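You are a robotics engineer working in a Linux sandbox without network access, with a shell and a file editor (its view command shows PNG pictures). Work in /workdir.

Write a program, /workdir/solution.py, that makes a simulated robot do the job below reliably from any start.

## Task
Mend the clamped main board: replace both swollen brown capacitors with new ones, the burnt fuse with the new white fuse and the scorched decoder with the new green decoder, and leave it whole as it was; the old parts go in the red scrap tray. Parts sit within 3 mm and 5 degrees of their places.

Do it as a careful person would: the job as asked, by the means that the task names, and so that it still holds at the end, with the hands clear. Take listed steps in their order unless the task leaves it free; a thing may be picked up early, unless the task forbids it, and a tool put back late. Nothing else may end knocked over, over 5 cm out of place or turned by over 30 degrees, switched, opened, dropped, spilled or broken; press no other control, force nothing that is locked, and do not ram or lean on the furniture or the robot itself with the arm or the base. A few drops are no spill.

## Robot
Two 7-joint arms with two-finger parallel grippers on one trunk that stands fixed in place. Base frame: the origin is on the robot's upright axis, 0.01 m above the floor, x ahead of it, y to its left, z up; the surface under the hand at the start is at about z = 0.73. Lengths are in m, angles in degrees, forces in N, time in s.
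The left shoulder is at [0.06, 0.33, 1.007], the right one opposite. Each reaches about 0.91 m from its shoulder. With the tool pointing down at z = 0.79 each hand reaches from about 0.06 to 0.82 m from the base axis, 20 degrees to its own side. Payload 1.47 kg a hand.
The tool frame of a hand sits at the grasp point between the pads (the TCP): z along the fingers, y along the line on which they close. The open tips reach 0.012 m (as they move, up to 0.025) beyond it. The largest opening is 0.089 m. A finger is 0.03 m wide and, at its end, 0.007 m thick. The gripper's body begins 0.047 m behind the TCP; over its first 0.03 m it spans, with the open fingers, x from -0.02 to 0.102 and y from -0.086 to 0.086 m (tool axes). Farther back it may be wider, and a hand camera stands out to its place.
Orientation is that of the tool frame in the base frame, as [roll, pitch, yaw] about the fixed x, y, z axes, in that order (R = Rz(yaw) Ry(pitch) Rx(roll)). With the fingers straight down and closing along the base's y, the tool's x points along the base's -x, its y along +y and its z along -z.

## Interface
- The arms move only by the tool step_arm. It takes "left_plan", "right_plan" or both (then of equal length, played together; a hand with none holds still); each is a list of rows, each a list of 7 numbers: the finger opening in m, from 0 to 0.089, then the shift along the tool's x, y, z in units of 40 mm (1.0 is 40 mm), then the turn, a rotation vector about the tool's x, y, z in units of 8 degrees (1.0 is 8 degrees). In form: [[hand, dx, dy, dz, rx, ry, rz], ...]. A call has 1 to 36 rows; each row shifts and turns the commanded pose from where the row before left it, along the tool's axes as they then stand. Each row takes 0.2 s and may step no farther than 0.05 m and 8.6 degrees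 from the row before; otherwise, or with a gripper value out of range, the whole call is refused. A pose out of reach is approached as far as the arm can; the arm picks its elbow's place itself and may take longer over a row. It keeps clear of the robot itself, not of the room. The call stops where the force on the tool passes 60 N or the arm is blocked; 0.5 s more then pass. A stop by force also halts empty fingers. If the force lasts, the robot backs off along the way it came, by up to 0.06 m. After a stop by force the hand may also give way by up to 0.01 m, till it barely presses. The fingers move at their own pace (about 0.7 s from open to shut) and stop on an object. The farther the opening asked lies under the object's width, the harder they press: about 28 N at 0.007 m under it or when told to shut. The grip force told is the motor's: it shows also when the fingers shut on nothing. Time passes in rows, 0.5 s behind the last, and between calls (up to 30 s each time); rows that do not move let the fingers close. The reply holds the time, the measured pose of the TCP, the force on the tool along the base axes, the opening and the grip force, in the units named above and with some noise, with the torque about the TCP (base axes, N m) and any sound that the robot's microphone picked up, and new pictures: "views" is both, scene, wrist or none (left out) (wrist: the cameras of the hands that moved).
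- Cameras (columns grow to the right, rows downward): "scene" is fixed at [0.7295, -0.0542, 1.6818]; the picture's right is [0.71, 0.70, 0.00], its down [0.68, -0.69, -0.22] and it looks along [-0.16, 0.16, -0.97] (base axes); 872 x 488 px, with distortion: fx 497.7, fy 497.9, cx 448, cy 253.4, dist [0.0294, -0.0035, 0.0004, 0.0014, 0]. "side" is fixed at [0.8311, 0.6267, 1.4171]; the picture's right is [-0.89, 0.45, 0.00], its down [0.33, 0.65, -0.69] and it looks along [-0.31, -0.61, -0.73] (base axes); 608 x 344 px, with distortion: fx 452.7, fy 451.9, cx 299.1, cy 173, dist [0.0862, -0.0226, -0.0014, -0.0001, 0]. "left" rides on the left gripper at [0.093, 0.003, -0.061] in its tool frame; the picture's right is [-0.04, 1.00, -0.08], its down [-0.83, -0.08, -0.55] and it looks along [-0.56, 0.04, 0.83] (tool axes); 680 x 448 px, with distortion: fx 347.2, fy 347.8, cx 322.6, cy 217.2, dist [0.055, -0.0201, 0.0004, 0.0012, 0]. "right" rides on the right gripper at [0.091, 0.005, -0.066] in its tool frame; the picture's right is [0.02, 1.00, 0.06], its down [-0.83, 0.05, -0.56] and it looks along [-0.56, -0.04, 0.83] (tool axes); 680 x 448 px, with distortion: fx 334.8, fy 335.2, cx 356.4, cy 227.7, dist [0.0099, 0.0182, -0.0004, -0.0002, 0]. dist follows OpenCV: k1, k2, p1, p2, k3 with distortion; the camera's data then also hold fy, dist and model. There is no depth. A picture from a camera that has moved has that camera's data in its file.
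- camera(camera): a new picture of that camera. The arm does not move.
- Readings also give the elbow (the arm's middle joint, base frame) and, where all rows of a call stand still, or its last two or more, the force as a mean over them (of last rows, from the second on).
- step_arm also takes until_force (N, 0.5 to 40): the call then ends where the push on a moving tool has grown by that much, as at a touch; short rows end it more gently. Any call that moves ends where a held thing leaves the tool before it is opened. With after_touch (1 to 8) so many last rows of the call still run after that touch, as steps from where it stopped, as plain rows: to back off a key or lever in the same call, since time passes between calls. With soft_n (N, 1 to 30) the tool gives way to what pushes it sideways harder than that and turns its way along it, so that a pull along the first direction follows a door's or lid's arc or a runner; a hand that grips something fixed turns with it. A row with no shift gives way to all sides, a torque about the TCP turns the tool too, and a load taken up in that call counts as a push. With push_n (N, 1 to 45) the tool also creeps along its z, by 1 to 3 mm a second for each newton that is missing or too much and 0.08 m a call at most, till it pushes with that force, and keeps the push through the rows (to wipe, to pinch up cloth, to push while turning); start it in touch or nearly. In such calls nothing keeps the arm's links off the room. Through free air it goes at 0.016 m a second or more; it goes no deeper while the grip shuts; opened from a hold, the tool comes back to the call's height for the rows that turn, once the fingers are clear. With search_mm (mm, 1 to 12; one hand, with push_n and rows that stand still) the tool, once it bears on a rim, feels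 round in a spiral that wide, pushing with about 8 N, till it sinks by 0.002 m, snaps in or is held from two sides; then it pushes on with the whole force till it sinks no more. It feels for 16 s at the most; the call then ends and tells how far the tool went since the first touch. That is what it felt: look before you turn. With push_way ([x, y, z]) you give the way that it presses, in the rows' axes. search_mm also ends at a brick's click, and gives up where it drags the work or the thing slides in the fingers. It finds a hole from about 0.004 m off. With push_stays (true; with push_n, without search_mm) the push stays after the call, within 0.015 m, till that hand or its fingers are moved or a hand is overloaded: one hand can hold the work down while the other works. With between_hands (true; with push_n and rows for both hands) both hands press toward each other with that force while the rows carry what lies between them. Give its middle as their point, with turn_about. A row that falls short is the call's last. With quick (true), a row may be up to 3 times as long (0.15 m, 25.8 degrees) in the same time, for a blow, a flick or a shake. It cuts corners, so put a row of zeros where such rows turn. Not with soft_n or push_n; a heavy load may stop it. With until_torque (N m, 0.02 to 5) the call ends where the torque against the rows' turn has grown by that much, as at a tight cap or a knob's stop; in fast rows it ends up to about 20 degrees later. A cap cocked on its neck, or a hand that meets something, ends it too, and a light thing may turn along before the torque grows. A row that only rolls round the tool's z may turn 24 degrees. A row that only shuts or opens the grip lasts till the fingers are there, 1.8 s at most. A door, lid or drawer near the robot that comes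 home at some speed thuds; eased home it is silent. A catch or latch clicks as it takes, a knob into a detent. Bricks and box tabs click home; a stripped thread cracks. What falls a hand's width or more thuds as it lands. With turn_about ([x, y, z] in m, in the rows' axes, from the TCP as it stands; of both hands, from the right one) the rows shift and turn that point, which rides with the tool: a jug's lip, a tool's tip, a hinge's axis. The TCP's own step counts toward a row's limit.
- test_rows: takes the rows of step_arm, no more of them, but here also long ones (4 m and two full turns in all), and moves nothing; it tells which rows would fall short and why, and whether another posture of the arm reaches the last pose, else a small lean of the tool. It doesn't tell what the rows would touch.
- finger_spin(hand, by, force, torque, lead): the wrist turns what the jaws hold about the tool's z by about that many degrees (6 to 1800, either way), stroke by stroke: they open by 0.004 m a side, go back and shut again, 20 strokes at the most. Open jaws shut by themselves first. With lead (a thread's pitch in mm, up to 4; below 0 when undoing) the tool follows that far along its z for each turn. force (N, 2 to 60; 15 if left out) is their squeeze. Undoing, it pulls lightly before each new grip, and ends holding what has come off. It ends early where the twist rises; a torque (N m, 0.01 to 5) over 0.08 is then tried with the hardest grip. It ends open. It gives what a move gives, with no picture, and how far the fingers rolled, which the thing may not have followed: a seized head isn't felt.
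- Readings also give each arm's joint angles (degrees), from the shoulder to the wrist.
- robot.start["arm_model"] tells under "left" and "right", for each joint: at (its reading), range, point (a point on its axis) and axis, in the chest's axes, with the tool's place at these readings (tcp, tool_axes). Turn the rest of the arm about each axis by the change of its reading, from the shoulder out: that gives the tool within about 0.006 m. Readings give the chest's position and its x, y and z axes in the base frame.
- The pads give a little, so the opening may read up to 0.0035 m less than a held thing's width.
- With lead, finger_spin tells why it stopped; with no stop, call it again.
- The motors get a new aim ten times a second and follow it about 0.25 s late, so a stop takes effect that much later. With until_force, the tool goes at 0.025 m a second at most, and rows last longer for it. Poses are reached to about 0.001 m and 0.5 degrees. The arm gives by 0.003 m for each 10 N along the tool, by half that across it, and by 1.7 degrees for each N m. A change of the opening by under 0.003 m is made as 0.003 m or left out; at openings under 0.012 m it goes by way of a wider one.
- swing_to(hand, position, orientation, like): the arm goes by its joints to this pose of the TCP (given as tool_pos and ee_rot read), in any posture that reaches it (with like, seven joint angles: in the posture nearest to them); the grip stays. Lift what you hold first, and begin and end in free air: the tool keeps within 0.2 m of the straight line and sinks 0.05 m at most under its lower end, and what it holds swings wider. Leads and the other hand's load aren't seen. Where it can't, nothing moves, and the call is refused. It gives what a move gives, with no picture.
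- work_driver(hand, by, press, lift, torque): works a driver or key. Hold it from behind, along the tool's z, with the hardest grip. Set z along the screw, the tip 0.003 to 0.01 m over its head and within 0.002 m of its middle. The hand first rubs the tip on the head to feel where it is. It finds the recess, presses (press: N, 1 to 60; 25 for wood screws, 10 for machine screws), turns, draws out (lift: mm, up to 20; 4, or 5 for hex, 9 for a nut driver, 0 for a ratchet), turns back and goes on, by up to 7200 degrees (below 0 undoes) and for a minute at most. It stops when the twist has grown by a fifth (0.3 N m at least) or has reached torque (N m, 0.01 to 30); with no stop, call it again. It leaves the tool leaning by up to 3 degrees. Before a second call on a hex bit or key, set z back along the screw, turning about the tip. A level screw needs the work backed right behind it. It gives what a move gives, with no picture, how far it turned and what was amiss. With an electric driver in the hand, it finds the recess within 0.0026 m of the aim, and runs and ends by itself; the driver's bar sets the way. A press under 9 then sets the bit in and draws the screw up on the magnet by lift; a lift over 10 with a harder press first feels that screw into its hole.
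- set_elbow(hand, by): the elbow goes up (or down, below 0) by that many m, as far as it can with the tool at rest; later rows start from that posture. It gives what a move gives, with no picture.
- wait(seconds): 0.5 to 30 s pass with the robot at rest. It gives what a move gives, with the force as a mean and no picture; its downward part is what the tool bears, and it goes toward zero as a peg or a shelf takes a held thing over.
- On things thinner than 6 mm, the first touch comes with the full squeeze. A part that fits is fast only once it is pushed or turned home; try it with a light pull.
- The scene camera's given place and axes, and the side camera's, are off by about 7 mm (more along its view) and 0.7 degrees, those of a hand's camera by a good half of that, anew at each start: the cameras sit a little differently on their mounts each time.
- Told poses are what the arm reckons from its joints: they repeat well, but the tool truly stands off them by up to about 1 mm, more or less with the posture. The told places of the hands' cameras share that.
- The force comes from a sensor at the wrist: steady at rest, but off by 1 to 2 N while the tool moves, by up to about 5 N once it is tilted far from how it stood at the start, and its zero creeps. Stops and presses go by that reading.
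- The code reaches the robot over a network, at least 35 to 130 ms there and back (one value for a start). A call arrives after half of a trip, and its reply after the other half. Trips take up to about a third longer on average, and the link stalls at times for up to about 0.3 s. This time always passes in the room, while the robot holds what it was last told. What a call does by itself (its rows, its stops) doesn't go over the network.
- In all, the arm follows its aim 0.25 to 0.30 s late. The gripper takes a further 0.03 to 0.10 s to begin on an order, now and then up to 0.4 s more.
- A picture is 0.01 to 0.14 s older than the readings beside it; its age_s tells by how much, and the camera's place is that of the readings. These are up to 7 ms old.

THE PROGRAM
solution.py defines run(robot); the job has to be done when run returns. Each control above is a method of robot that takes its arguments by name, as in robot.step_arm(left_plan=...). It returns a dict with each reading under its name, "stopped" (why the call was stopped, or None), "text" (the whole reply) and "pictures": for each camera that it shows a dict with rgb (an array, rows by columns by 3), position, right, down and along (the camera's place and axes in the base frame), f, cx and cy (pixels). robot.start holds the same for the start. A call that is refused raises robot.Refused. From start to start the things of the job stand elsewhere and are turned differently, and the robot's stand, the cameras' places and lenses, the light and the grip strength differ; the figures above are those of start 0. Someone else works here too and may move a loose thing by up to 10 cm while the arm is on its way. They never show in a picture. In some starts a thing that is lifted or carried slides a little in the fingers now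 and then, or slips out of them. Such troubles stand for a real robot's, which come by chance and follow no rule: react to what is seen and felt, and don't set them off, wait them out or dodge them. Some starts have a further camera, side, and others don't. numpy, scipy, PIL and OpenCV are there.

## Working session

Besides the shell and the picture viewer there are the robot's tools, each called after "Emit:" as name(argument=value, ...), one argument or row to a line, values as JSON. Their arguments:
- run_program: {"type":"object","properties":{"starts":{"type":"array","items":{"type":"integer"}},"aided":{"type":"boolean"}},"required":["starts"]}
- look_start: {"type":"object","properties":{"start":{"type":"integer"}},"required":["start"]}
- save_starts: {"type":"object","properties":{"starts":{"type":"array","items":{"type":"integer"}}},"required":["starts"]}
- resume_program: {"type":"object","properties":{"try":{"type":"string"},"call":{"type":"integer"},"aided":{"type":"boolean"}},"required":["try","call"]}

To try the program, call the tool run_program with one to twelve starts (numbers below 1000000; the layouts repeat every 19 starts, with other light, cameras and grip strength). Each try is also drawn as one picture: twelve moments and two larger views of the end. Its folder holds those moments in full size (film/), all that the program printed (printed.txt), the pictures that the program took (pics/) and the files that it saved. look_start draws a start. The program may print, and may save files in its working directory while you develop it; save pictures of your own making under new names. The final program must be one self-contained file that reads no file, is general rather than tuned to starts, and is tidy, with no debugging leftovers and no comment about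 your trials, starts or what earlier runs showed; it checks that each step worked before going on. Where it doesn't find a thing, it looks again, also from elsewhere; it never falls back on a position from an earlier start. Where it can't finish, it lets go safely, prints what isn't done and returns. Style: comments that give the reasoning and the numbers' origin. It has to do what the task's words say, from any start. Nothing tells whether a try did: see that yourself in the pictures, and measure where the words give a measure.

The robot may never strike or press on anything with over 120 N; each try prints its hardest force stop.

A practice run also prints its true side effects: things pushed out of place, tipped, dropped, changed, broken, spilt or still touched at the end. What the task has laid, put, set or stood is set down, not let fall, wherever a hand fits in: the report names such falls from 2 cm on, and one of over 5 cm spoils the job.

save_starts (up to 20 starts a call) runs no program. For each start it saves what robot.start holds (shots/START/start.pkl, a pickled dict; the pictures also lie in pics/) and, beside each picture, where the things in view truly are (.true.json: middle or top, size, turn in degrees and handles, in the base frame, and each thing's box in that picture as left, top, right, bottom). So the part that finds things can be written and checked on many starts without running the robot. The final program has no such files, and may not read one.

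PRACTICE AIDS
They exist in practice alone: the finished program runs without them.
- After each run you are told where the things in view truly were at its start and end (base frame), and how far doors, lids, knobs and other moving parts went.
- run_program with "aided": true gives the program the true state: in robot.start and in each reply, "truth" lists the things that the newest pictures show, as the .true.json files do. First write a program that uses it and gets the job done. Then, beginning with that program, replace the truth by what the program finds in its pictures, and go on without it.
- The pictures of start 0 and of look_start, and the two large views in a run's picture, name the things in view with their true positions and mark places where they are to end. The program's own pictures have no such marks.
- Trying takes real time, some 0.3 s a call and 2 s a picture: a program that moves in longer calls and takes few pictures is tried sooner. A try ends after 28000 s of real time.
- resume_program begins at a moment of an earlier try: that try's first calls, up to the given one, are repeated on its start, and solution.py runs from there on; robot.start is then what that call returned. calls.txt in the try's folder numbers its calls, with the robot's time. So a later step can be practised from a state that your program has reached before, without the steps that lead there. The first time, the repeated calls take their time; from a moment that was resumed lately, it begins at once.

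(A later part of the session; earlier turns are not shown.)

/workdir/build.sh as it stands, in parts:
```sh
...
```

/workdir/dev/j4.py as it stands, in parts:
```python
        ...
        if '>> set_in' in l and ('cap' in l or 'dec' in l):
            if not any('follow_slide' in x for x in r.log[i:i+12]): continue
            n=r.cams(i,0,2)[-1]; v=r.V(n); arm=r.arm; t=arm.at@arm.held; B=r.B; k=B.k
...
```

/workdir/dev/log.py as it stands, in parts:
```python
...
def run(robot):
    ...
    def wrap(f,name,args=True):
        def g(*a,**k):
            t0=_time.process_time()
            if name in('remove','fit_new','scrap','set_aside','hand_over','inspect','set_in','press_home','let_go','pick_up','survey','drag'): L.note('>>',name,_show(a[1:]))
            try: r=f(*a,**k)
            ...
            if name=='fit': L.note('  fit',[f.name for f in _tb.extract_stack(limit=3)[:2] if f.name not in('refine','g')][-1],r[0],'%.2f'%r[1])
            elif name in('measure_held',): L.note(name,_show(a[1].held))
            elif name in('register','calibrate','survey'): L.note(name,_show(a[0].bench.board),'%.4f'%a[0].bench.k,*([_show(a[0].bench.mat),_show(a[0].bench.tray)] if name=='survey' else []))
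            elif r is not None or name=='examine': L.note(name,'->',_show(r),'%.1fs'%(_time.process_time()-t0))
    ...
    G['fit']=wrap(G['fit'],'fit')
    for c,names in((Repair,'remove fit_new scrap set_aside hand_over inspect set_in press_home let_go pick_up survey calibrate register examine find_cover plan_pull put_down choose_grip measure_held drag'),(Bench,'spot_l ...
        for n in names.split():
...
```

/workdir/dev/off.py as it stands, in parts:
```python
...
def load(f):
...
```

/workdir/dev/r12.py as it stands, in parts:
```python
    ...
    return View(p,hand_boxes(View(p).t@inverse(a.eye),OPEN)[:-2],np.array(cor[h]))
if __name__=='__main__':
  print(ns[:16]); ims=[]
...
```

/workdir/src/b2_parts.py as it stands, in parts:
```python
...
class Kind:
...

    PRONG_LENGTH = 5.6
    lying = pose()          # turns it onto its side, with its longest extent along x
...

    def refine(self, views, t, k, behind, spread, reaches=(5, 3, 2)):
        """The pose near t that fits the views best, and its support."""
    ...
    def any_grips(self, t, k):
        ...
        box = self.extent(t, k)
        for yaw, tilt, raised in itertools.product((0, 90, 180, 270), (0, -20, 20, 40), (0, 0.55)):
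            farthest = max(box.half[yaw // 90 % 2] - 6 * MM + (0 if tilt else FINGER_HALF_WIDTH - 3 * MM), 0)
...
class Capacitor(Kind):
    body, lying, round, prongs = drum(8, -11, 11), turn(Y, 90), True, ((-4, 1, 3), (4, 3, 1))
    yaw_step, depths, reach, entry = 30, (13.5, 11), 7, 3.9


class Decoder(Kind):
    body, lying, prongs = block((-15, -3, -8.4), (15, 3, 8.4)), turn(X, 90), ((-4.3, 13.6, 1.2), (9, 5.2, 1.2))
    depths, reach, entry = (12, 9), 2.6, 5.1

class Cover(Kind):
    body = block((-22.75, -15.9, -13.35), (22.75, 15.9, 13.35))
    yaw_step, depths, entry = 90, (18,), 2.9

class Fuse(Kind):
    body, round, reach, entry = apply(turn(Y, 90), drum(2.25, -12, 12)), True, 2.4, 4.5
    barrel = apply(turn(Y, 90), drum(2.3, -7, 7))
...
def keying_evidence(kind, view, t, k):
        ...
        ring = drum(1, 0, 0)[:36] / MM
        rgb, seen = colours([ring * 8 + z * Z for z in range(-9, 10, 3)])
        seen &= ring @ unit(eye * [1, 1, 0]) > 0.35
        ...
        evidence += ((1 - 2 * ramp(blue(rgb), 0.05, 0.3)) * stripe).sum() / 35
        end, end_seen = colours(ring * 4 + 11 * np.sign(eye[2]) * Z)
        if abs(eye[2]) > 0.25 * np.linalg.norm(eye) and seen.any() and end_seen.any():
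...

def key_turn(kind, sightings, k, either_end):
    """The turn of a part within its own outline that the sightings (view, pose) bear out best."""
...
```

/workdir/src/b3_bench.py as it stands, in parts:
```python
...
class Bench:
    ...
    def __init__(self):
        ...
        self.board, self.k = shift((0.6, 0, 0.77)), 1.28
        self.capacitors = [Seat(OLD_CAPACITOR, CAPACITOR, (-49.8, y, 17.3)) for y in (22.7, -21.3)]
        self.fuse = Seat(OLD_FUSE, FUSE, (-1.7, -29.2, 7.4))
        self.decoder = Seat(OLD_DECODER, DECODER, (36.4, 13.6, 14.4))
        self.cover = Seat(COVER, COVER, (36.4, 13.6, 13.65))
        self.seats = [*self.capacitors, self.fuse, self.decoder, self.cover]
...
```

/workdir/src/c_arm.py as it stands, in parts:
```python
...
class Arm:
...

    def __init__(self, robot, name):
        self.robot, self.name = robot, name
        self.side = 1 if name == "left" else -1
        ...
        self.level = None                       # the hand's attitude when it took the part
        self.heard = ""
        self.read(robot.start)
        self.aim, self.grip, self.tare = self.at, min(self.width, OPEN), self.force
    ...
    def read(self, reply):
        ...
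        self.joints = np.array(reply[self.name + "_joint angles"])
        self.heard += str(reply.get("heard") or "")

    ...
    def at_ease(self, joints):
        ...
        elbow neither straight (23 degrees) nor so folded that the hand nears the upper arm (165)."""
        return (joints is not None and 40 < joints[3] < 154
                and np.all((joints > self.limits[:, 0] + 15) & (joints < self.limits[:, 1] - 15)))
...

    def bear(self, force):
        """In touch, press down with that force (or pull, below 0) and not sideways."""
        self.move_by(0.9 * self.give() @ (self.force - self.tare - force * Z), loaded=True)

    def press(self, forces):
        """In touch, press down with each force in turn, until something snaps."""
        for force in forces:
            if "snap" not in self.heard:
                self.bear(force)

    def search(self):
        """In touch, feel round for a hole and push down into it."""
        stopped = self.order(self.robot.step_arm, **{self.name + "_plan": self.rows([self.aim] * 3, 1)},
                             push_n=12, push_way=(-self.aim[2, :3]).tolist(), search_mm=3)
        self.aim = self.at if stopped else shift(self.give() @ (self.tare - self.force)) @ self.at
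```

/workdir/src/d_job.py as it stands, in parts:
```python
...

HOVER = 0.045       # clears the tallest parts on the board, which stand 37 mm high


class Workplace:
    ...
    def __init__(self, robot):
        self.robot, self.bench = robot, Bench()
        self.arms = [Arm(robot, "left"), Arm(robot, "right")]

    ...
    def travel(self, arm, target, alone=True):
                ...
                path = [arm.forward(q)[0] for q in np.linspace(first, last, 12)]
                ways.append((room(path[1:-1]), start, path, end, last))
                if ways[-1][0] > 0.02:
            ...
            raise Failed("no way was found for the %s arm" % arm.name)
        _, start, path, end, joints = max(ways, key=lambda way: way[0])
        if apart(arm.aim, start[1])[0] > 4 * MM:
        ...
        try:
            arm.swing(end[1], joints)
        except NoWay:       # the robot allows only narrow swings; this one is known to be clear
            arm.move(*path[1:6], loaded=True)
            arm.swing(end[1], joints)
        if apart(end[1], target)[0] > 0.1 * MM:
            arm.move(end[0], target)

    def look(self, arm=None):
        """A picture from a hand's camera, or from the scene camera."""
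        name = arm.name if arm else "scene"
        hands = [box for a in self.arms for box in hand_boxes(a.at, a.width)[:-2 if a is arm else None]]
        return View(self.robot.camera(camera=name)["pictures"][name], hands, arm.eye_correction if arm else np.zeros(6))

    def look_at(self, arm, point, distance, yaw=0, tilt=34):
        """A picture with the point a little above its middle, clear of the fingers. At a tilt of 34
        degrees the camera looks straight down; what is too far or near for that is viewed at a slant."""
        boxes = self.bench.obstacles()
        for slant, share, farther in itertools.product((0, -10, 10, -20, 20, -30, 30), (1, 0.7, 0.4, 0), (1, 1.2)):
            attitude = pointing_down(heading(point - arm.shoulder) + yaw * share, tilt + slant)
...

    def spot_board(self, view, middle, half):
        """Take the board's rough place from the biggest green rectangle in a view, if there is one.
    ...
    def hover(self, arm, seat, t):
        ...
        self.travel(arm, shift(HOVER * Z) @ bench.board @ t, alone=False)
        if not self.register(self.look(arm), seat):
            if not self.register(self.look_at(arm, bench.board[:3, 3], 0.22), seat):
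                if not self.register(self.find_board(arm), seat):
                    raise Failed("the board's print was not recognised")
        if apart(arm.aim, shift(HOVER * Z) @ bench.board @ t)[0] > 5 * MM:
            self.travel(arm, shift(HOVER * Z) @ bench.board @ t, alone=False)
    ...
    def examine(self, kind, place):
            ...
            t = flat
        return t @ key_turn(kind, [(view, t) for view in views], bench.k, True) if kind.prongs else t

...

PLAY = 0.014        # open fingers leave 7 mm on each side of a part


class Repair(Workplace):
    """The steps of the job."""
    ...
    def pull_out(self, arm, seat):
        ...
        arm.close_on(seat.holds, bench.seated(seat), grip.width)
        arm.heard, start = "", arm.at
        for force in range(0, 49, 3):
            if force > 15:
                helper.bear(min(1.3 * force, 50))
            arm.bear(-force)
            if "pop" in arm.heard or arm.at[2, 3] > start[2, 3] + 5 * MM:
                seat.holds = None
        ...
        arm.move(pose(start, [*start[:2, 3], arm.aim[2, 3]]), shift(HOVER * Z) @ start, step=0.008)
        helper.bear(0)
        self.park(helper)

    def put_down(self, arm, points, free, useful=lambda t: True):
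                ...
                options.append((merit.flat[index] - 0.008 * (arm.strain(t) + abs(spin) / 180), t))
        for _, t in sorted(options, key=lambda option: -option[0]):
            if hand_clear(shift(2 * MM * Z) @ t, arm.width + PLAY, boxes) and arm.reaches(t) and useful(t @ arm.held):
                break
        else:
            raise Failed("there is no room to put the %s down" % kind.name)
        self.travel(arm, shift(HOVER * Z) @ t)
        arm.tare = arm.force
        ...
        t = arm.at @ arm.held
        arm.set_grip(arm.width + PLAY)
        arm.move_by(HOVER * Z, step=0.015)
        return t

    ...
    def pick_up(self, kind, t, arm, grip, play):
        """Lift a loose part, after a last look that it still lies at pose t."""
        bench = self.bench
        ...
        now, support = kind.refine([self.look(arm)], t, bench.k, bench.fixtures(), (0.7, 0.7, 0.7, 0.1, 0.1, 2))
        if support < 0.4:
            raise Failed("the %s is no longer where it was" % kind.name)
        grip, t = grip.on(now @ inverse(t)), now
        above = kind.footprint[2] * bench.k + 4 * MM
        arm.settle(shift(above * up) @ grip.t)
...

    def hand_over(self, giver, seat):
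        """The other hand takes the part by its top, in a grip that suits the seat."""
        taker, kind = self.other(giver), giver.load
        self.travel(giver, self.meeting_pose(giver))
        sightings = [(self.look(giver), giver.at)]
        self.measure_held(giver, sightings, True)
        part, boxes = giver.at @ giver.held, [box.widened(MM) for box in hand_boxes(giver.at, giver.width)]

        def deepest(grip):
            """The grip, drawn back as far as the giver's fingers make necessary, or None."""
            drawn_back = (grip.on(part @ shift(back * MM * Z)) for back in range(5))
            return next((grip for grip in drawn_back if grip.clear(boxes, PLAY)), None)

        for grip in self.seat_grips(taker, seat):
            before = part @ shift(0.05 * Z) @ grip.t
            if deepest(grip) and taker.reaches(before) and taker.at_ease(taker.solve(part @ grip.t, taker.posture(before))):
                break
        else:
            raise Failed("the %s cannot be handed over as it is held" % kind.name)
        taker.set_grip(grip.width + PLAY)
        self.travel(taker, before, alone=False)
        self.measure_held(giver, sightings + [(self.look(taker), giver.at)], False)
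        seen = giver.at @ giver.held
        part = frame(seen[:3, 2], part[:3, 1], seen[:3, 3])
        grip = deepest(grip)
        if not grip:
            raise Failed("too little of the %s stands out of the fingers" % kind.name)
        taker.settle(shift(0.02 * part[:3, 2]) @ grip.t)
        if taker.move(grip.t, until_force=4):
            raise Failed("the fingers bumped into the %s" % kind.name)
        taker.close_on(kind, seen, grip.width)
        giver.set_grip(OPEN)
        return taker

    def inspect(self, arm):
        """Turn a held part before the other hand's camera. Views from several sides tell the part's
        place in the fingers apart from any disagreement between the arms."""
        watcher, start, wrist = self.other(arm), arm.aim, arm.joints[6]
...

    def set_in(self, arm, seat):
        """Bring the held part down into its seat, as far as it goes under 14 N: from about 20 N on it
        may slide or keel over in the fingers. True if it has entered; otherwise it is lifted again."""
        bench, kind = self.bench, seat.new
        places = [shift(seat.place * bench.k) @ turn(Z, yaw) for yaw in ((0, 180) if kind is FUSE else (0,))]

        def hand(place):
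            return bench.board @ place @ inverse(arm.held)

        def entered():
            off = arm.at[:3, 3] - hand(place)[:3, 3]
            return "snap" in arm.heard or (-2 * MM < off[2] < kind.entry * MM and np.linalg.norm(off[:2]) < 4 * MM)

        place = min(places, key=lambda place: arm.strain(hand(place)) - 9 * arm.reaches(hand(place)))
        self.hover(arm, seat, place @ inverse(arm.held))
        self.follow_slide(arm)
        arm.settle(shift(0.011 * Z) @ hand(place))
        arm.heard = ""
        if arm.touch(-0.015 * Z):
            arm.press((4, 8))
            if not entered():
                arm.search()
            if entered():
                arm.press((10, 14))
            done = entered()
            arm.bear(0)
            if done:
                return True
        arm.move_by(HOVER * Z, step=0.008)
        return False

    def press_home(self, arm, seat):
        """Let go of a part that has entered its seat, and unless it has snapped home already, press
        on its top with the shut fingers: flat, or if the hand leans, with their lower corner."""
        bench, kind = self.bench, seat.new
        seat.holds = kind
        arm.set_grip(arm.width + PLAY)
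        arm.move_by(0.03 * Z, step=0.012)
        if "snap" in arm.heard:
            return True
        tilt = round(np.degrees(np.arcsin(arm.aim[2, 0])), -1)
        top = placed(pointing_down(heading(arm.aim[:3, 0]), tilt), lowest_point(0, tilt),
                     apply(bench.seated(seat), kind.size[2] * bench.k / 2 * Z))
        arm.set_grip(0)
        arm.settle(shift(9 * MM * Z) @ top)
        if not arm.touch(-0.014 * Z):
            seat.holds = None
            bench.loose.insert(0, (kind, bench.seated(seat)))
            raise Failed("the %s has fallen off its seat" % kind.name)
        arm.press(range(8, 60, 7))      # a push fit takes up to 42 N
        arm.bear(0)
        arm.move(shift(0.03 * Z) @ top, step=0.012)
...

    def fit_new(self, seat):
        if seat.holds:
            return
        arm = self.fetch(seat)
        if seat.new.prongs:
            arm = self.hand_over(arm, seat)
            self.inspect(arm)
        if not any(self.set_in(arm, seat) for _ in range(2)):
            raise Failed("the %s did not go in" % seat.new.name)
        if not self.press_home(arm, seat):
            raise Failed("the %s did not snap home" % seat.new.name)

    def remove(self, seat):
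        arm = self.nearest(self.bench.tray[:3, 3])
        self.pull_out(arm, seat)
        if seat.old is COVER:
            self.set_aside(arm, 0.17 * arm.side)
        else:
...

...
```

```bash
cd /workdir/dev && cat > k1.py <<'E'
from ed import *
# ---- parts
sub('b2_parts','PRONG_LENGTH = 5.6','PRONG_LENGTH = 5.1')
sub('b2_parts','''    def refine(self, views''','''    def marks(self, view, place, t, k):
        """More outlines for a part near pose t, once it is known which way round it is: its prongs."""
        bottom, body = -self.size[2] / 2 / MM, Box(t, -k * self.size / 2, k * self.size / 2)
        return [Outline(view, k * block((x - size_x / 2, -size_y / 2, bottom - self.PRONG_LENGTH),
                                        (x + size_x / 2, size_y / 2, bottom)), white, place, 1, [body])
                for x, size_x, size_y in self.prongs]

    def roll(self, view, t, k):
        """The turn about its own axis that its outline leaves open; none if it is not round."""
        return pose()

    def refine(self, views''')
sub('b2_parts','''    body, lying, round, prongs = drum(8, -11, 11), turn(Y, 90), True, ((-4, 1, 3), (4, 3, 1))
    yaw_step, depths, reach, entry = 30, (13.5, 11), 7, 3.9
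''','''    body = np.vstack([drum(7.6, -11.4, 11.4), drum(8.25, -10.75, 10.75)])
    lying, round, prongs = turn(Y, 90), True, ((-3.8, 1, 3), (3.8, 3, 1))
    yaw_step, depths, reach, entry = 30, (14.5, 12), 7, 4.7
    TOP = 11.6      # the level of its bare metal top, which is 13 mm across

    def marks(self, view, place, t, k):
        """The glossy sleeve mirrors the fingers beside it, but the top's edge is always sharp."""
        facing = unit(apply(inverse(t), view.t[:3, 3]))[2] > 0.3
        return [Outline(view, drum(6.5, self.TOP, self.TOP) * k, white, place)] * int(facing)

    def roll(self, view, t, k):
        """The least turn that lays its axes on the cross that is scored in its top."""
        angles = np.arange(-45, 315, 0.5)
        spokes = np.array([[(r * np.cos(a), r * np.sin(a), self.TOP) for a in np.radians(angles)]
                           for r in np.linspace(2, 4.5, 6)])
        darkness = dark(view.colours(view.project(apply(t, spokes * k * MM)))).reshape(-1, 180).mean(0)
        lines = -ndimage.gaussian_filter1d(darkness, 14, order=2, mode="wrap")
        return turn(Z, angles[lines.argmax()])
''')
sub('b2_parts','(12, 9), 2.6, 5.1','(12, 9), 2.6, 2.2')
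sub('b2_parts','90, (18,), 2.9','90, (18,), 2.3')
sub('b2_parts','True, 2.4, 4.5','True, 2.0, 3.3')
sub('b2_parts','(0, -20, 20, 40), (0, 0.55))','(0, -20, 20, 40), (0, 0.5, 0.8))')
sub('b2_parts','ring * 8 + z * Z','ring * 8.25 + z * Z')
sub('b2_parts','ring * 4 + 11 * np.sign','ring * 4 + kind.TOP * np.sign')
method('b2_parts','key_turn','''
def key_turn(kind, sightings, k, step=10):
    """The turn of a part within its own outline that the sightings (view, pose) bear out best."""
    turns = (turn(X, end) @ turn(Z, roll) for end in (0, 180) for roll in range(0, 360, step if kind.round else 180))
    return max(turns, key=lambda turned: sum(keying_evidence(kind, view, t @ turned, k) for view, t in sightings))
''')
sub('b3_bench','(-49.8, y, 17.3)) for y in (22.7, -21.3)','(-50.3, y, 16.9)) for y in (22.8, -21.3)')
sub('b3_bench','(-1.7, -29.2, 7.4)','(-2.2, -29.1, 7.4)')
sub('b3_bench','(36.4, 13.6, 14.4)','(36.1, 13.65, 13.9)')
sub('b3_bench','(36.4, 13.6, 13.65)','(36.1, 13.65, 13.65)')
# ---- arm
sub('c_arm','''    def __init__(self, robot, name):
        self.robot, self.name = robot, name''','''    def __init__(self, robot, name, heard):
        self.robot, self.name = robot, name
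        self.heard = heard                      # the sounds since they were last cleared; both arms share them''')
sub('c_arm','''        self.heard = ""
''','')
sub('c_arm','''self.heard += str(reply.get("heard") or "")''','''self.heard.update(sound for sound in ("pop", "snap") if sound in str(reply.get("heard")))''')
sub('c_arm','40 < joints[3] < 154','50 < joints[3] < 154')
method('c_arm','press','''
    def relax(self):
        """Take the force off; the second step takes what the first has left."""
        for _ in range(2):
            self.bear(0)

    def wiggle(self):
        """In touch, circle twice by a millimetre, so that friction lets prongs slide into their slots."""
        circle = [shift(apply(turn(Z, angle), MM * X)) @ self.aim for angle in range(0, 720, 60)]
        self.move(*circle, self.aim, loaded=True)
''')
method('c_arm','search','')
method('c_arm','bear','''
    def bear(self, force):
        """In touch, press down with that force (or pull, below 0) and not sideways."""
        self.move_by(0.9 * self.give() @ (self.force - self.tare - force * Z), loaded=True)

    def press(self, force):
        """Bear down, also hard. From 30 N on the tool lags so far behind a plain move that the arm
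        counts as blocked, so there the robot's own push does it, along the way that the arm gives."""
        if force < 27:
            self.bear(force)
            return
        way = -unit(self.give() @ Z)
        stopped = self.order(self.robot.step_arm, **{self.name + "_plan": self.rows([self.aim] * 8, 1)},
                             push_n=float(-force * way[2]), push_way=(way @ self.aim[:3, :3]).tolist())
        self.aim = self.at if stopped else shift(self.give() @ (self.tare - self.force)) @ self.at
''')
# ---- workplace
sub('d_job','''        self.robot, self.bench = robot, Bench()
        self.arms = [Arm(robot, "left"), Arm(robot, "right")]''','''        self.robot, self.bench, self.heard = robot, Bench(), set()
        self.arms = [Arm(robot, name, self.heard) for name in ("left", "right")]''')
sub('d_job','''ways.append((room(path[1:-1]), start, path, end, last))''','''ways.append((room(path[1:-1]), start, end, last))''')
sub('d_job','_, start, path, end, joints = max','_, start, end, joints = max')
sub('d_job','''        try:
            arm.swing(end[1], joints)
        except NoWay:       # the robot allows only narrow swings; this one is known to be clear
            arm.move(*path[1:6], loaded=True)
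            arm.swing(end[1], joints)
''','''        arm.swing(end[1], joints)
''')
method('d_job','look','''
    def look(self, arm=None):
        """A picture from a hand's camera, or from the scene camera. The former also tells where the
        hand has come to rest since its last readings."""
        name = arm.name if arm else "scene"
        picture = self.robot.camera(camera=name)["pictures"][name]
        if arm:
            arm.at = View(picture).t @ inverse(arm.eye)
        hands = [box for a in self.arms for box in hand_boxes(a.at, a.width)[:-2 if a is arm else None]]
        return View(picture, hands, arm.eye_correction if arm else np.zeros(6))
''')
sub('d_job','''    def spot_board(''','''    def watch(self, arm, point):
        """Post the other hand so that its camera sees a point below this hand from the side, where
        this hand's own camera cannot tell near from high."""
        watcher, options = self.other(arm), []
        boxes = self.bench.obstacles() + hand_boxes(arm.at, arm.width)
        busy = boxes + [box for z in (-0.02, 0.03) for box in hand_boxes(shift(z * Z) @ arm.at, arm.width + PLAY)]
        sides = unit([0.75 * Z + side * arm.at[:3, 1] for side in (-1, 1)])       # just under the hand's links
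        for yaw, tilt, roll, aside, distance in itertools.product(range(-90, 91, 30), (-15, 10, 35, 60), (0, 25, -25, 45, -45),
                                                                  (0, 0.45, -0.45), (0.17, 0.2, 0.24)):
            attitude = pointing_down(heading(point - watcher.shoulder) + yaw, tilt, roll)
            t = placed(attitude, apply(watcher.eye, unit([aside, -0.25, 1]) * distance), point)
            eye = apply(t, watcher.eye[:3, 3])
            askew = np.arccos((sides @ unit(eye - point)).max())
            options.append((2 * askew + watcher.strain(t) + 8 * distance + abs(roll) / 200, t, eye))
        for _, t, eye in sorted(options, key=lambda option: option[0]):
            if (not any(box.widened(4 * MM).between(eye, point) for box in boxes if box.distance(point) > 6 * MM)
                    and hand_clear(t, watcher.width, busy, 0.02) and watcher.reaches(t)):
                self.travel(watcher, t, alone=False)
                return
        raise Failed("the %s hand's work cannot be watched" % arm.name)

    def spot_board(''')
method('d_job','register','''
    def register(self, seat, *views):
        """Bring the board's pose up to date from its print in the first view, for it creeps on the
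        mat as it is worked on. The fit is best at the seat, and it takes in that arm's own error
        there. Each view's camera is then set so that it sees the board in just that pose."""
        bench, found = self.bench, []
        behind = bench.on_board() + [box for arm in self.arms for box in self.load_boxes(arm)]
        for view in views:
            rough = bench.board_print.search(view, scaled(bench.board, bench.k), 0.03, range(-10, 11, 2), behind)
            patches = Patches(view, bench.board_print, lambda x: rough @ nudge(x), seat.place, behind)
            x, support = fit([patches], (2.5, 2.5, 2, 0.5, 0.5, 2), (8, 3, 2))
            if support < 0.3:
                return False
            found.append(scaled(rough @ nudge(x), 1 / bench.k))
        foot = seat.place * [1, 1, 0] * bench.k
        bench.board = placed(turn(Z, heading(found[0][:3, 0])), foot, np.r_[apply(found[0], foot)[:2], bench.level(0)])
        for view, t in zip(views, found):
            view.t = bench.board @ inverse(t) @ view.t
        return True
''')
sub('d_job','''        if not self.register(self.look(arm), seat):
            if not self.register(self.look_at(arm, bench.board[:3, 3], 0.22), seat):
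                if not self.register(self.find_board(arm), seat):
                    raise Failed("the board's print was not recognised")
''','''        if not (self.register(seat, self.look(arm)) or self.register(seat, self.look_at(arm, bench.board[:3, 3], 0.22))
                or self.register(seat, self.find_board(arm))):
            raise Failed("the board's print was not recognised")
''')
sub('d_job','for view in views], bench.k, True) if','for view in views], bench.k) if')
sub('d_job','''PLAY = 0.014        # open fingers leave 7 mm on each side of a part


''','''
''')
sub('d_job','''which stand 37 mm high
''','''which stand 37 mm high
PLAY = 0.014        # open fingers leave 7 mm on each side of a part
''')
sub('d_job','''        arm.heard, start = "", arm.at
''','''        self.heard.clear()
        start = arm.at
''')
sub('d_job','if "pop" in arm.heard','if "pop" in self.heard')
sub('d_job','helper.bear(min(1.3 * force, 50))','helper.press(min(1.3 * force, 50))')
sub('d_job','''        helper.bear(0)
''','''        helper.relax()
''')
sub('d_job','''        for _, t in sorted(options, key=lambda option: -option[0]):
            if hand_clear(shift(2 * MM * Z) @ t, arm.width + PLAY, boxes) and arm.reaches(t) and useful(t @ arm.held):
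                break
        else:
            raise Failed("there is no room to put the %s down" % kind.name)
''','''        possible = (t for _, t in sorted(options, key=lambda option: -option[0])
                    if hand_clear(shift(2 * MM * Z) @ t, arm.width + PLAY, boxes) and arm.reaches(t)
                    and arm.reaches(shift(HOVER * Z) @ t))
        best = next(possible, None)
        if best is None:
            raise Failed("there is no room to put the %s down" % kind.name)
        t = next((t for t in itertools.chain([best], possible) if useful(t @ arm.held)), best)
''')
sub('d_job','''        arm.set_grip(arm.width + PLAY)
        arm.move_by(HOVER * Z, step=0.015)
''','''        for opening in arm.width + np.array([0.3, 1]) * PLAY:       # a round part comes to rest between the fingers
            arm.set_grip(opening)
        arm.move_by(HOVER * Z, step=0.015)
''')
sub('d_job','''        if support < 0.4:
            raise Failed("the %s is no longer where it was" % kind.name)
        grip, t = grip.on(now @ inverse(t)), now
''','''        if support > 0.4:
            grip, t = grip.on(now @ inverse(t)), now
''')
sub('d_job','"""Lift a loose part, after a last look that it still lies at pose t."""','''"""Lift a loose part from pose t. The fingers feel their way down, for it may have been moved."""''')
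method('d_job','measure_held','''
    def measure_held(self, arm, views, slack, keyed=True):
        """Find how a part sits in a hand; the pads leave it free mainly in their plane. The first
        view is the hand's own, and the other arm's may disagree by the slack in mm. Gives the
        part's pose as each view has it, or None."""
        kind, k, t = arm.load, self.bench.k, arm.at @ arm.held
        places = [lambda x, other=other: shift(x[6:] * MM * other) @ arm.at @ moved(arm.held, x) for other in (0, 1)]
        outlines = [outline for view, place in zip(views, places)
                    for outline in kind.outlines(view, place, k) + keyed * kind.marks(view, place, t, k)]
        x, support = fit(outlines, (3, 0.3, 3, 2, 6, 1.5, slack, slack, slack), (14, 9, 6, 3, 2, 2))
        if support < 0.4:
            return None
        poses = [place(x) for place in places]
        arm.held = moved(arm.held, x)
        return poses

    def measure_offered(self, giver, views):
        """Find how the part sits in the hand that offers it, and which way round. The taker's view,
        if there is one yet, shows its top, which leaves only quarter turns to choose from."""
        kind, k, top_seen = giver.load, self.bench.k, len(views) > 1
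        poses = self.measure_held(giver, views, 1, top_seen)
        if poses is None:
            raise Failed("the %s does not sit in the fingers as it should" % kind.name)
        rolled = kind.roll(views[1], poses[1], k) if top_seen else pose()
        sightings = [(view, t @ rolled) for view, t in zip(views, poses)]
        giver.held = giver.held @ rolled @ key_turn(kind, sightings, k, 90 if top_seen else 10)
''')
method('d_job','hand_over','''
    def hand_over(self, giver, seat):
        """The other hand takes the part by its top, in a grip that suits the seat."""
        taker, kind = self.other(giver), giver.load
        self.travel(giver, self.meeting_pose(giver))
        self.measure_offered(giver, [self.look(giver)])
        boxes = [box.widened(MM) for box in hand_boxes(giver.at, giver.width)]

        def deepest(grip):
            """The grip, drawn back as far as the giver's fingers make necessary, or None."""
            drawn_back = (grip.on(giver.at @ giver.held @ shift(back * MM * Z)) for back in range(6))
            return next((grip for grip in drawn_back if grip.clear(boxes, PLAY)), None)

        def before(grip):
            return giver.at @ giver.held @ shift(0.05 * Z) @ grip.t

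        for _ in range(2):      # again, if the taker's camera finds the part rolled otherwise
            grip = next((grip for grip in self.seat_grips(taker, seat) if deepest(grip) and taker.reaches(before(grip))
                         and taker.at_ease(taker.solve(deepest(grip).t, taker.posture(before(grip))))), None)
            if not grip:
                raise Failed("the %s cannot be handed over as it is held" % kind.name)
            taker.set_grip(grip.width + PLAY)
            self.travel(taker, before(grip), alone=False)
            self.measure_offered(giver, [self.look(giver), self.look(taker)])
            if apart(taker.aim, before(grip))[1] < 25:
                break
        part, grip = giver.at @ giver.held, deepest(grip)
        if not grip:
            raise Failed("too little of the %s stands out of the fingers" % kind.name)
        taker.settle(shift(0.02 * part[:3, 2]) @ grip.t)
        if taker.move(grip.t, until_force=4):
            raise Failed("the fingers bumped into the %s" % kind.name)
        taker.close_on(kind, part, grip.width)
        giver.set_grip(OPEN)
        taker.move(taker.aim @ shift(-0.05 * Z))
        return taker
''')
method('d_job','inspect','')
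method('d_job','follow_slide','''
    def sight(self, arm, seat):
        """Measure the held part against the board in both hands' cameras. Each picture shows both,
        so the errors of the arms and cameras drop out, and a slide in the fingers is noticed."""
        views = [self.look(arm), self.look(self.other(arm))]
        if self.register(seat, *views):
            self.measure_held(arm, views, 0.1)
''')
method('d_job','set_in','''
    def set_in(self, arm, seat):
        """Bring the held part down into its seat and press, until it snaps home or starts to slide in
        the fingers. The mouths guide it from 1.2 mm off. If it has not entered, it is measured again
        and tried more gently, and a little to each side."""
        bench, kind = self.bench, seat.new
        places = [shift(seat.place * bench.k) @ turn(Z, yaw) for yaw in ((0, 180) if kind is FUSE else (0,))]
        foot = kind.solid[:, 2].min() * bench.k * Z

        def hand(place):
            return bench.board @ place @ inverse(arm.held)

        def entered():
            off = inverse(bench.board @ place) @ arm.at @ arm.held
            return (off[2, 3] < kind.entry * bench.k * MM and np.linalg.norm(apply(off, foot)[:2]) < 1.3 * MM
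                    and apart(off, pose())[1] < 8)

        place = min(places, key=lambda place: arm.strain(hand(place)) - 9 * arm.reaches(hand(place)))
        self.park(self.other(arm))
        self.hover(arm, seat, place @ inverse(arm.held))
        arm.settle(shift(0.015 * Z) @ hand(place))
        self.other(arm).set_grip(OPEN)
        self.watch(arm, apply(arm.at @ arm.held, foot))
        for aside in (0 * X, 0 * X, X, -X, Y, -Y):
            self.sight(arm, seat)
            arm.settle(shift(0.01 * Z + 0.8 * MM * aside) @ hand(place))
            self.heard.clear()
            if arm.touch(-0.013 * Z):
                arm.bear(3)
                arm.wiggle()
                for force in range(6, 19 if aside.any() else 27, 4):
                    if "snap" not in self.heard and arm.at[2, 3] > hand(place)[2, 3] - MM:
                        arm.bear(force)
                arm.relax()
                if "snap" in self.heard:
                    return
                self.sight(arm, seat)
                if entered():
                    return
            arm.move_by(0.013 * Z, step=0.004)
        raise Failed("the %s did not go in" % kind.name)
''')
method('d_job','press_home','''
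    def press_home(self, arm, seat):
        """Press on the top of a part that stands in its seat, with the shut fingers: flat, or if the
        hand leans, with their lower corner."""
        bench, kind = self.bench, seat.new
        tilt = 10 * round(np.degrees(np.arcsin(arm.aim[2, 0])) / 10)
        top = placed(pointing_down(heading(arm.aim[:3, 0]), tilt), lowest_point(0, tilt),
                     apply(bench.seated(seat), kind.size[2] * bench.k / 2 * Z))
        arm.set_grip(0)
        arm.settle(shift(0.011 * Z) @ top)
        if not arm.touch(-0.015 * Z):
            seat.holds = None
            bench.loose.insert(0, (kind, bench.seated(seat)))
            raise Failed("the %s has fallen off its seat" % kind.name)
        for force in (8, 14, 20, 26, 34, 42, 50):       # a push fit takes up to 42 N
            if "snap" not in self.heard:
                arm.press(force)
        arm.relax()
        arm.move(shift(0.03 * Z) @ top, step=0.012)
''')
method('d_job','fit_new','''
    def fit_new(self, seat):
        """Put the new part into a seat. One that stands in it but would not snap home is taken out again."""
        if seat.holds is seat.new:
            arm = self.nearest(self.bench.seated(seat)[:3, 3])
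            self.pull_out(arm, seat)
        else:
            arm = self.fetch(seat)
            if seat.new.prongs:
                arm = self.hand_over(arm, seat)
        self.set_in(arm, seat)
        seat.holds = seat.new
        arm.set_grip(arm.width + PLAY)
        arm.move_by(0.03 * Z, step=0.012)
        if "snap" not in self.heard:
            self.press_home(arm, seat)
        self.park(self.other(arm))
        if "snap" not in self.heard:
            raise Failed("the %s did not snap home" % seat.new.name)
''')
sub('/workdir/dev/log.py',"elif name in('measure_held',): L.note(name,_show(a[1].held))","""elif name in('measure_offered',): L.note(name,_show(a[1].held))
            elif name=='sight': L.note(name,'held',_show(a[1].held),'off',_show(inverse(a[0].bench.seated(a[2]))@a[1].at@a[1].held))""")
sub('/workdir/dev/log.py',"choose_grip measure_held drag","choose_grip measure_offered sight drag")
sub('d_job','''            self.measure_held(arm, views, 0.1)
''','''            poses = self.measure_held(arm, views, 0.1)
            if poses:
                arm.held = arm.held @ arm.load.roll(views[0], poses[0], self.bench.k)
''')
E
python k1.py && cd .. && sh build.sh && cat shots/3/pics/000_scene.true.json | python -c "
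import json,sys
for t in json.load(sys.stdin)['things']: print({k:v for k,v in t.items() if k!='box'})" | cut -c1-250
```

```text
{'name': 'clamped main board', 'centre': [0.6, -0.016, 0.771], 'size': [0.209, 0.13, 0.038], 'yaw': -88.0, 'tilt': 0, 'foot_top_z': [0.752, 0.79]}
{'name': 'new blue capacitor', 'centre': [0.682, 0.216, 0.763], 'size': [0.022, 0.022, 0.036], 'yaw': -125.0, 'tilt': 90, 'foot_top_z': [0.75, 0.775]}
{'name': 'new blue capacitor', 'centre': [0.706, 0.153, 0.755], 'size': [0.022, 0.022, 0.036], 'yaw': 25.0, 'tilt': 90, 'foot_top_z': [0.74, 0.77]}
{'name': 'new white fuse', 'centre': [0.5, 0.207, 0.755], 'size': [0.032, 0.006, 0.006], 'yaw': 71.0, 'tilt': 0, 'foot_top_z': [0.752, 0.758]}
{'name': 'new green decoder', 'centre': [0.507, -0.041, 0.756], 'size': [0.039, 0.008, 0.029], 'yaw': 0.0, 'tilt': 90, 'foot_top_z': [0.752, 0.76]}
{'name': 'tin shield cover', 'centre': [0.619, -0.062, 0.795], 'size': [0.059, 0.041, 0.034], 'yaw': -88.0, 'tilt': 0, 'foot_top_z': [0.777, 0.812]}
{'name': 'swollen brown capacitor', 'centre': [0.57, 0.048, 0.796], 'size': [0.022, 0.022, 0.036], 'yaw': -88.0, 'tilt': 0, 'foot_top_z': [0.778, 0.814]}
{'name': 'swollen brown capacitor', 'centre': [0.627, 0.05, 0.796], 'size': [0.022, 0.022, 0.036], 'yaw': -88.0, 'tilt': 0, 'foot_top_z': [0.778, 0.814]}
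{'name': 'burnt fuse', 'centre': [0.562, -0.015, 0.786], 'size': [0.032, 0.006, 0.006], 'yaw': -88.0, 'tilt': 0, 'foot_top_z': [0.783, 0.789]}
{'name': 'red scrap tray', 'top': [0.622, -0.264, 0.756], 'size': [0.129, 0.101], 'yaw': -88.0}
{'name': 'red scrap tray', 'centre': [0.622, -0.264, 0.767], 'size': [0.136, 0.107, 0.03], 'yaw': -88.0, 'tilt': 0, 'foot_top_z': [0.752, 0.782]}
{'name': 'slate work mat', 'centre': [0.59, -0.023, 0.754], 'size': [0.65, 0.207, 0.019], 'yaw': -88.0, 'tilt': 0, 'foot_top_z': [0.744, 0.763]}
```

```bash
cd /workdir/dev && cat > k2.py <<'E'
from ed import *
sub('d_job','''        for _ in range(2):      # again, if the taker's camera finds the part rolled otherwise
            grip = next((grip for grip in self.seat_grips(taker, seat) if deepest(grip) and taker.reaches(before(grip))
                         and taker.at_ease(taker.solve(deepest(grip).t, taker.posture(before(grip))))), None)
            if not grip:
                raise Failed("the %s cannot be handed over as it is held" % kind.name)
            taker.set_grip(grip.width + PLAY)
            self.travel(taker, before(grip), alone=False)
            self.measure_offered(giver, [self.look(giver), self.look(taker)])
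            if apart(taker.aim, before(grip))[1] < 25:
                break
        part, grip = giver.at @ giver.held, deepest(grip)
        if not grip:
            raise Failed("too little of the %s stands out of the fingers" % kind.name)
''','''        def best_grip():
            for grip in self.seat_grips(taker, seat):
                if (deepest(grip) and taker.reaches(before(grip))
                        and taker.at_ease(taker.solve(deepest(grip).t, taker.posture(before(grip))))):
                    return grip
            raise Failed("the %s cannot be handed over as it is held" % kind.name)

        grip = best_grip()
        taker.set_grip(grip.width + PLAY)
        self.travel(taker, before(grip), alone=False)
        self.measure_offered(giver, [self.look(giver), self.look(taker)])
        grip = best_grip()
        if apart(taker.aim, before(grip))[1] > 20:      # the part is rolled otherwise than it first seemed
            self.travel(taker, before(grip), alone=False)
        part, grip = giver.at @ giver.held, deepest(grip)
''')
E
python k2.py; cat > sim.py <<'E'
# kinematic dry run of the plans on the true layouts
from off import *
import json,traceback
e=lambda t:'%s%s'%((t[:3,3]*1000).round().astype(int),Rotation.from_matrix(t[:3,:3]).as_euler('xyz',degrees=True).round().astype(int))
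out=[]
def mv(s,*T,**k):
    for t in T:
        q=s.joints
        for u in np.linspace(0,1,5)[1:]:
            q=s.solve(blend(s.aim,t,u),q)
            if q is None: raise Failed('move out of reach '+traceback.extract_stack(limit=3)[0].name+'/'+traceback.extract_stack(limit=2)[0].name)
        if q[3]<44 or q[3]>160: out.append('!J4=%d(%s)'%(q[3],traceback.extract_stack(limit=2)[0].name))
        s.joints=q; s.at=s.aim=t
    return False
def sw(s,t,q,h=3): s.joints=q; s.at=s.aim=t
def sg(s,o): s.load=None; s.grip=s.width=float(min(o,OPEN))
def co(s,kind,t,w): s.grip=0; s.width=w; s.load,s.held,s.level=kind,inverse(s.at)@t,s.at
def touch(s,way):
    f=traceback.extract_stack(limit=2)[0].name
    if f=='pick_up': s.move_by(way*(1-.002/np.linalg.norm(way) if np.linalg.norm(way)<.0125 and s.grip<.0205 else 1)); return False
    s.move_by(unit(way)*{'put_down':.008,'pull_out':.006}.get(f,.01)); s.heard.add('snap'); return True
def bear(s,f):
    if f<0: s.heard.add('pop')
Arm.move=mv; Arm.swing=sw; Arm.set_grip=sg; Arm.close_on=co; Arm.touch=touch; Arm.bear=Arm.press=bear; Arm.settle=lambda s,t:s.move(t); Arm.wiggle=lambda s:0
class V: hands=[]
class Sim(Repair):
    def look(s,arm=None): return V()
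    def register(s,*a): return True
    def measure_offered(s,*a): pass
    def sight(s,*a): pass
    def find(s,kind):
        t=next(t for o,t in s.bench.loose if o is kind); return s.take_note(kind,t[:3,3],1)
    def find_cover(s): return s.find(COVER)
    def scrap(s,arm):
        B=s.bench; s.look_at(arm,B.tray[:3,3],.26); p=grid(B.tray@shift(3*MM*Z),*B.tray_size[:2]-6*MM,.003); s.put_down(arm,p,np.ones(p.shape[:2],bool))
    def pick_up(s,kind,t,arm,grip,play):
        out.append('%s:%s(p%d)'%(kind.name.split()[-1][:3],arm.name[0],play/MM)); Repair.pick_up(s,kind,t,arm,grip,play)
    def watch(s,arm,p):
        t0=time.time(); Repair.watch(s,arm,p); w=s.other(arm); r=apply(w.at,w.eye[:3,3])-p
        out.append('>%s y%d t%d d%d W[az%d ze%d %d]'%(arm.name[0],heading(arm.at[:3,0]),np.degrees(np.arcsin(arm.at[2,0])),(tip(arm.width)-arm.held[2,3]+arm.load.size[2]*s.bench.k/2)/MM,heading(r@arm.at[:3,:3]),np.degrees(np.arccos(unit(r)[2])),np.linalg.norm(r)/MM))
Kind.refine=lambda s,v,t,*a:(t,1)
def bare(B,view,p): return None,np.min([b.distance(p+.003*Z) for b in [k.extent(t,B.k) for k,t in B.loose]+B.fixtures()],0)>.004
Bench.bare=bare
def world(n):
    class R: start=pickle.load(open(f'../shots/{n}/start.pkl','rb')); Refused=Exception
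    J=Sim(R); B=J.bench; tr={}
    for f in glob.glob(f'../shots/{n}/pics/*.true.json'):
        for t in json.load(open(f))['things']:
            if 'centre' in t: tr[t['name'],tuple(t['centre'])]=t
    g=lambda n:[t for t in tr.values() if t['name']==n]
    b=g('clamped main board')[0]; B.k=b['size'][0]/.1605; z=b['foot_top_z'][0]
    B.board=pose(turn(Z,b['yaw']),[*b['centre'][:2],z+.0192*B.k]); m=g('slate work mat')[0]; B.mat=pose(turn(Z,m['yaw']),[*m['centre'][:2],z])
    m=g('red scrap tray')[0]; B.tray=pose(turn(Z,m['yaw']),[*m['centre'][:2],z]); B.tray_size=np.array(m['size'])*[.5,.5,1]
    for kind,name in((CAPACITOR,'new blue capacitor'),(FUSE,'new white fuse'),(DECODER,'new green decoder')):
        for t in g(name): B.loose.append((kind,t))
    return J
def lie(J,turns):
    B=J.bench; L=[]
    for kind,t in B.loose:
        p=B.onto_ground(np.array(t['centre']))+kind.footprint[2]*B.k/2*Z; T=pose(turn(Z,t['yaw']+turns(kind)),p)@kind.lying
        if kind is CAPACITOR: T=T@turn(Z,np.random.rand()*360)
        L.append((kind,T@shift(bool(kind.prongs)*.003*Z)))
    B.loose=L
if __name__=='__main__':
  for n in map(int,sys.argv[2:] or range(19)):
    np.random.seed(n); J=world(n); B=J.bench; lie(J,lambda k:int(sys.argv[1])+90*(k is DECODER)*0); out.clear(); t0=time.time()
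    for a in J.arms: J.park(a)
    for f,s in [(J.remove,s) for s in B.capacitors]+[(J.fit_new,s) for s in B.capacitors]+[(J.remove,B.fuse),(J.fit_new,B.fuse),(J.remove,B.cover),(J.remove,B.decoder),(J.fit_new,B.decoder),(J.fit_new,B.cover)]:
        try: f(s)
        except (Failed,StopIteration) as x:
            out.append('FAIL(%s)'%x)
            for a in J.arms: a.load=None
        if f==J.fit_new: out.append('|')
    print(n,'%.2f'%B.k,*out,round(time.time()-t0),flush=True)
E
timeout 570 python sim.py 0 0 1 2 3; cat lay.py | head -30
```

```text
0 1.26 cap:l(p14) cap:r(p14) >l y-23 t0 d14 W[az92 ze49 239] | cap:l(p8) >r y35 t9 d13 W[az-84 ze45 199] | fus:l(p14) >l y-84 t39 d4 W[az61 ze55 200] | dec:l(p14) >r y96 t19 d11 W[az-62 ze45 170] | cov:l(p14) >l y-84 t0 d18 W[az109 ze65 239] | 10
1 1.31 cap:l(p14) >r y33 t0 d14 W[az-93 ze47 169] | cap:r(p14) cap:l(p14) >r y34 t0 d14 W[az-86 ze45 169] | fus:r(p8) fus:l(p14) >l y-86 t39 d4 W[az-39 ze48 169] | dec:r(p14) dec:l(p14) >r y93 t0 d12 W[az-81 ze45 200] | cov:r(p14) >r y3 t0 d17 W[az-83 ze75 239] | 12
2 1.25 cap:l(p14) cap:l(p14) >r y32 t9 d12 W[az-70 ze44 170] | cap:l(p14) cap:l(p14) >r y31 t9 d12 W[az-93 ze47 169] | fus:l(p14) >l y-88 t39 d4 W[az73 ze62 200] | dec:l(p14) dec:l(p14) >r y92 t0 d11 W[az-89 ze44 169] | cov:r(p14) >r y1 t0 d18 W[az-93 ze70 199] | 12
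3 1.30 cap:l(p14) >r y31 t0 d14 W[az-92 ze52 200] | cap:l(p14) cap:l(p14) >r y32 t0 d14 W[az-89 ze52 200] | fus:r(p14) >r y92 t39 d4 W[az-66 ze57 200] | dec:r(p14) dec:r(p14) >l y-88 t0 d12 W[az96 ze45 200] | cov:r(p14) >r y1 t0 d17 W[az-94 ze73 239] | 11
from off import *
import json
ims=[]
for s in range(20):
    st=pickle.load(open(f'../shots/{s}/start.pkl','rb')); tr=json.load(open(f'../shots/{s}/pics/000_scene.true.json'))['things']
    g=lambda n:[t for t in tr if t['name']==n and 'centre' in t]
    f=lambda n:' '.join('(%.2f,%.2f)'%tuple(t['centre'][:2]) for t in g(n))
    print(s,'B',f('clamped main board'),'T',f('red scrap tray'),'C',f('new blue capacitor'),'D',f('new green decoder'),'F',f('new white fuse'),[ (t['name'],t.get('centre')) for t in tr if t['name'] not in('clamped main board','red scrap tray','new blue capacitor','new green decoder','new white fuse','tin shield cover','swollen brown capacitor','burnt fuse','slate work mat','blue cloth')])
    v=View(st['pictures']['scene']); im=v.ground(grid(shift([0.6,0,0.735]),0.36,0.6,0.003))[0]
    ims.append(im.transpose(1,0,2)[::-1,::-1])
mont(ims,4,1)
```

```bash
cd /workdir/dev && (timeout 570 python sim.py 0 > s0.txt & timeout 570 python sim.py 90 > s90.txt; wait); for f in s0.txt s90.txt; do sed -E 's/ t[-0-9]+ d[0-9]+ W\[[^]]*\]//g; s/\(p14\)//g' $f | cut -c1-250; done
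```

```text
0 1.26 cap:l cap:r >l y-23 | cap:l(p8) >r y35 | fus:l >l y-84 | dec:l >r y96 | cov:l >l y-84 | 11
1 1.31 cap:l >r y33 | cap:r cap:l >r y34 | fus:r(p8) fus:l >l y-86 | dec:r dec:l >r y93 | cov:r >r y3 | 13
2 1.25 cap:l cap:l >r y32 | cap:l cap:l >r y31 | fus:l >l y-88 | dec:l dec:l >r y92 | cov:r >r y1 | 11
3 1.30 cap:l >r y31 | cap:l cap:l >r y32 | fus:r >r y92 | dec:r dec:r >l y-88 | cov:r >r y1 | 11
4 1.28 cap:r cap:l >r y27 | cap:l cap:r >l y-32 | fus:r >r y88 | dec:l >r y88 | cov:r >r y-2 | 12
5 1.26 cap:l >r y32 | cap:l cap:l >r y32 | fus:r >r y93 | dec:r >l y-87 | cov:r >r y3 | 10
6 1.31 cap:r cap:l >r y31 | cap:r cap:l >r y2 | fus:l(p5) >l y-88 | dec:l dec:l >r y92 | cov:r >r y1 | 12
7 1.30 cap:l cap:l >r y33 | cap:l cap:r >l y-26 | fus:l >l y-87 | dec:l(p8) >r y93 | cov:r >r y3 | 11
8 1.23 cap:l cap:r >l y-20 | cap:l >r y39 | fus:l >l y-80 | dec:l >r y100 | cov:r >r y9 | 10
9 1.29 cap:l cap:l >r y43 | cap:l cap:r >l y-16 | fus:r >r y74 | dec:l >r y74 | cov:r >r y-16 | 11
0 1.26 cap:l >r y35 | cap:l(p5) >r y35 | fus:l >l y-84 | dec:l >r y96 | cov:l >l y-84 | 11
1 1.31 cap:l >r y33 | cap:l(p5) >r y33 | FAIL(the new fuse cannot be gripped where it lies) | dec:r dec:l >r y93 | cov:r >r y3 | 12
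2 1.25 cap:l cap:r >l y-27 | cap:l cap:l >r y31 | fus:l >l y-88 | dec:l dec:l >r y92 | cov:r >r y1 | 11
3 1.30 cap:l(p8) >r y31 | cap:l(p5) >r y31 | fus:r >r y92 | dec:l >r y92 | cov:r >r y1 | 10
4 1.28 cap:r cap:r >l y-31 | cap:l cap:r >l y-32 | fus:l >l y-92 | dec:l >r y88 | cov:r >r y-2 | 11
5 1.26 cap:l >r y32 | cap:l cap:r >l y-27 | fus:l >l y-87 | dec:l >r y93 | cov:r >r y3 | 10
6 1.31 cap:l cap:r >l y-28 | cap:r cap:r >l y-28 | fus:r fus:l >l y-87 | dec:l dec:l >r y92 | cov:r >r y1 | 13
7 1.30 cap:l(p5) >r y32 | cap:l cap:l >r y33 | fus:l >l y-87 | dec:l >r y93 | cov:r >r y3 | 10
8 1.23 cap:l cap:l >r y40 | cap:l(p8) >r y40 | fus:l >l y-80 | dec:l >r y100 | cov:r >r y9 | 11
9 1.29 cap:l cap:r >l y-16 | cap:l cap:r >l y-16 | fus:l >l y-106 | dec:l >r y74 | cov:r >r y-16 | 11Traceback (most recent call last):
  File "/workdir/dev/sim.py", line 66, in <module>
    np.random.seed(n); J=world(n); B=J.bench; lie(J,lambda k:int(sys.argv[1])+90*(k is DECODER)*0); out.clear(); t0=time.time()
                         ~~~~~^^^
  File "/workdir/dev/sim.py", line 52, in world
    B.board=pose(turn(Z,b['yaw']),[*b['centre'][:2],z+.0192*B.k]); m=g('slate work mat')[0]; B.mat=pose(turn(Z,m['yaw']),[*m['centre'][:2],z])
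                                                                     ~~~~~~~~~~~~~~~~~~~^^^
IndexError: list index out of range
Traceback (most recent call last):
  File "/workdir/dev/sim.py", line 66, in <module>
    np.random.seed(n); J=world(n); B=J.bench; lie(J,lambda k:int(sys.argv[1])+90*(k is DECODER)*0); out.clear(); t0=time.time()
                         ~~~~~^^^
  File "/workdir/dev/sim.py", line 52, in world
    B.board=pose(turn(Z,b['yaw']),[*b['centre'][:2],z+.0192*B.k]); m=g('slate work mat')[0]; B.mat=pose(turn(Z,m['yaw']),[*m['centre'][:2],z])
                                                                     ~~~~~~~~~~~~~~~~~~~^^^
IndexError: list index out of range
```

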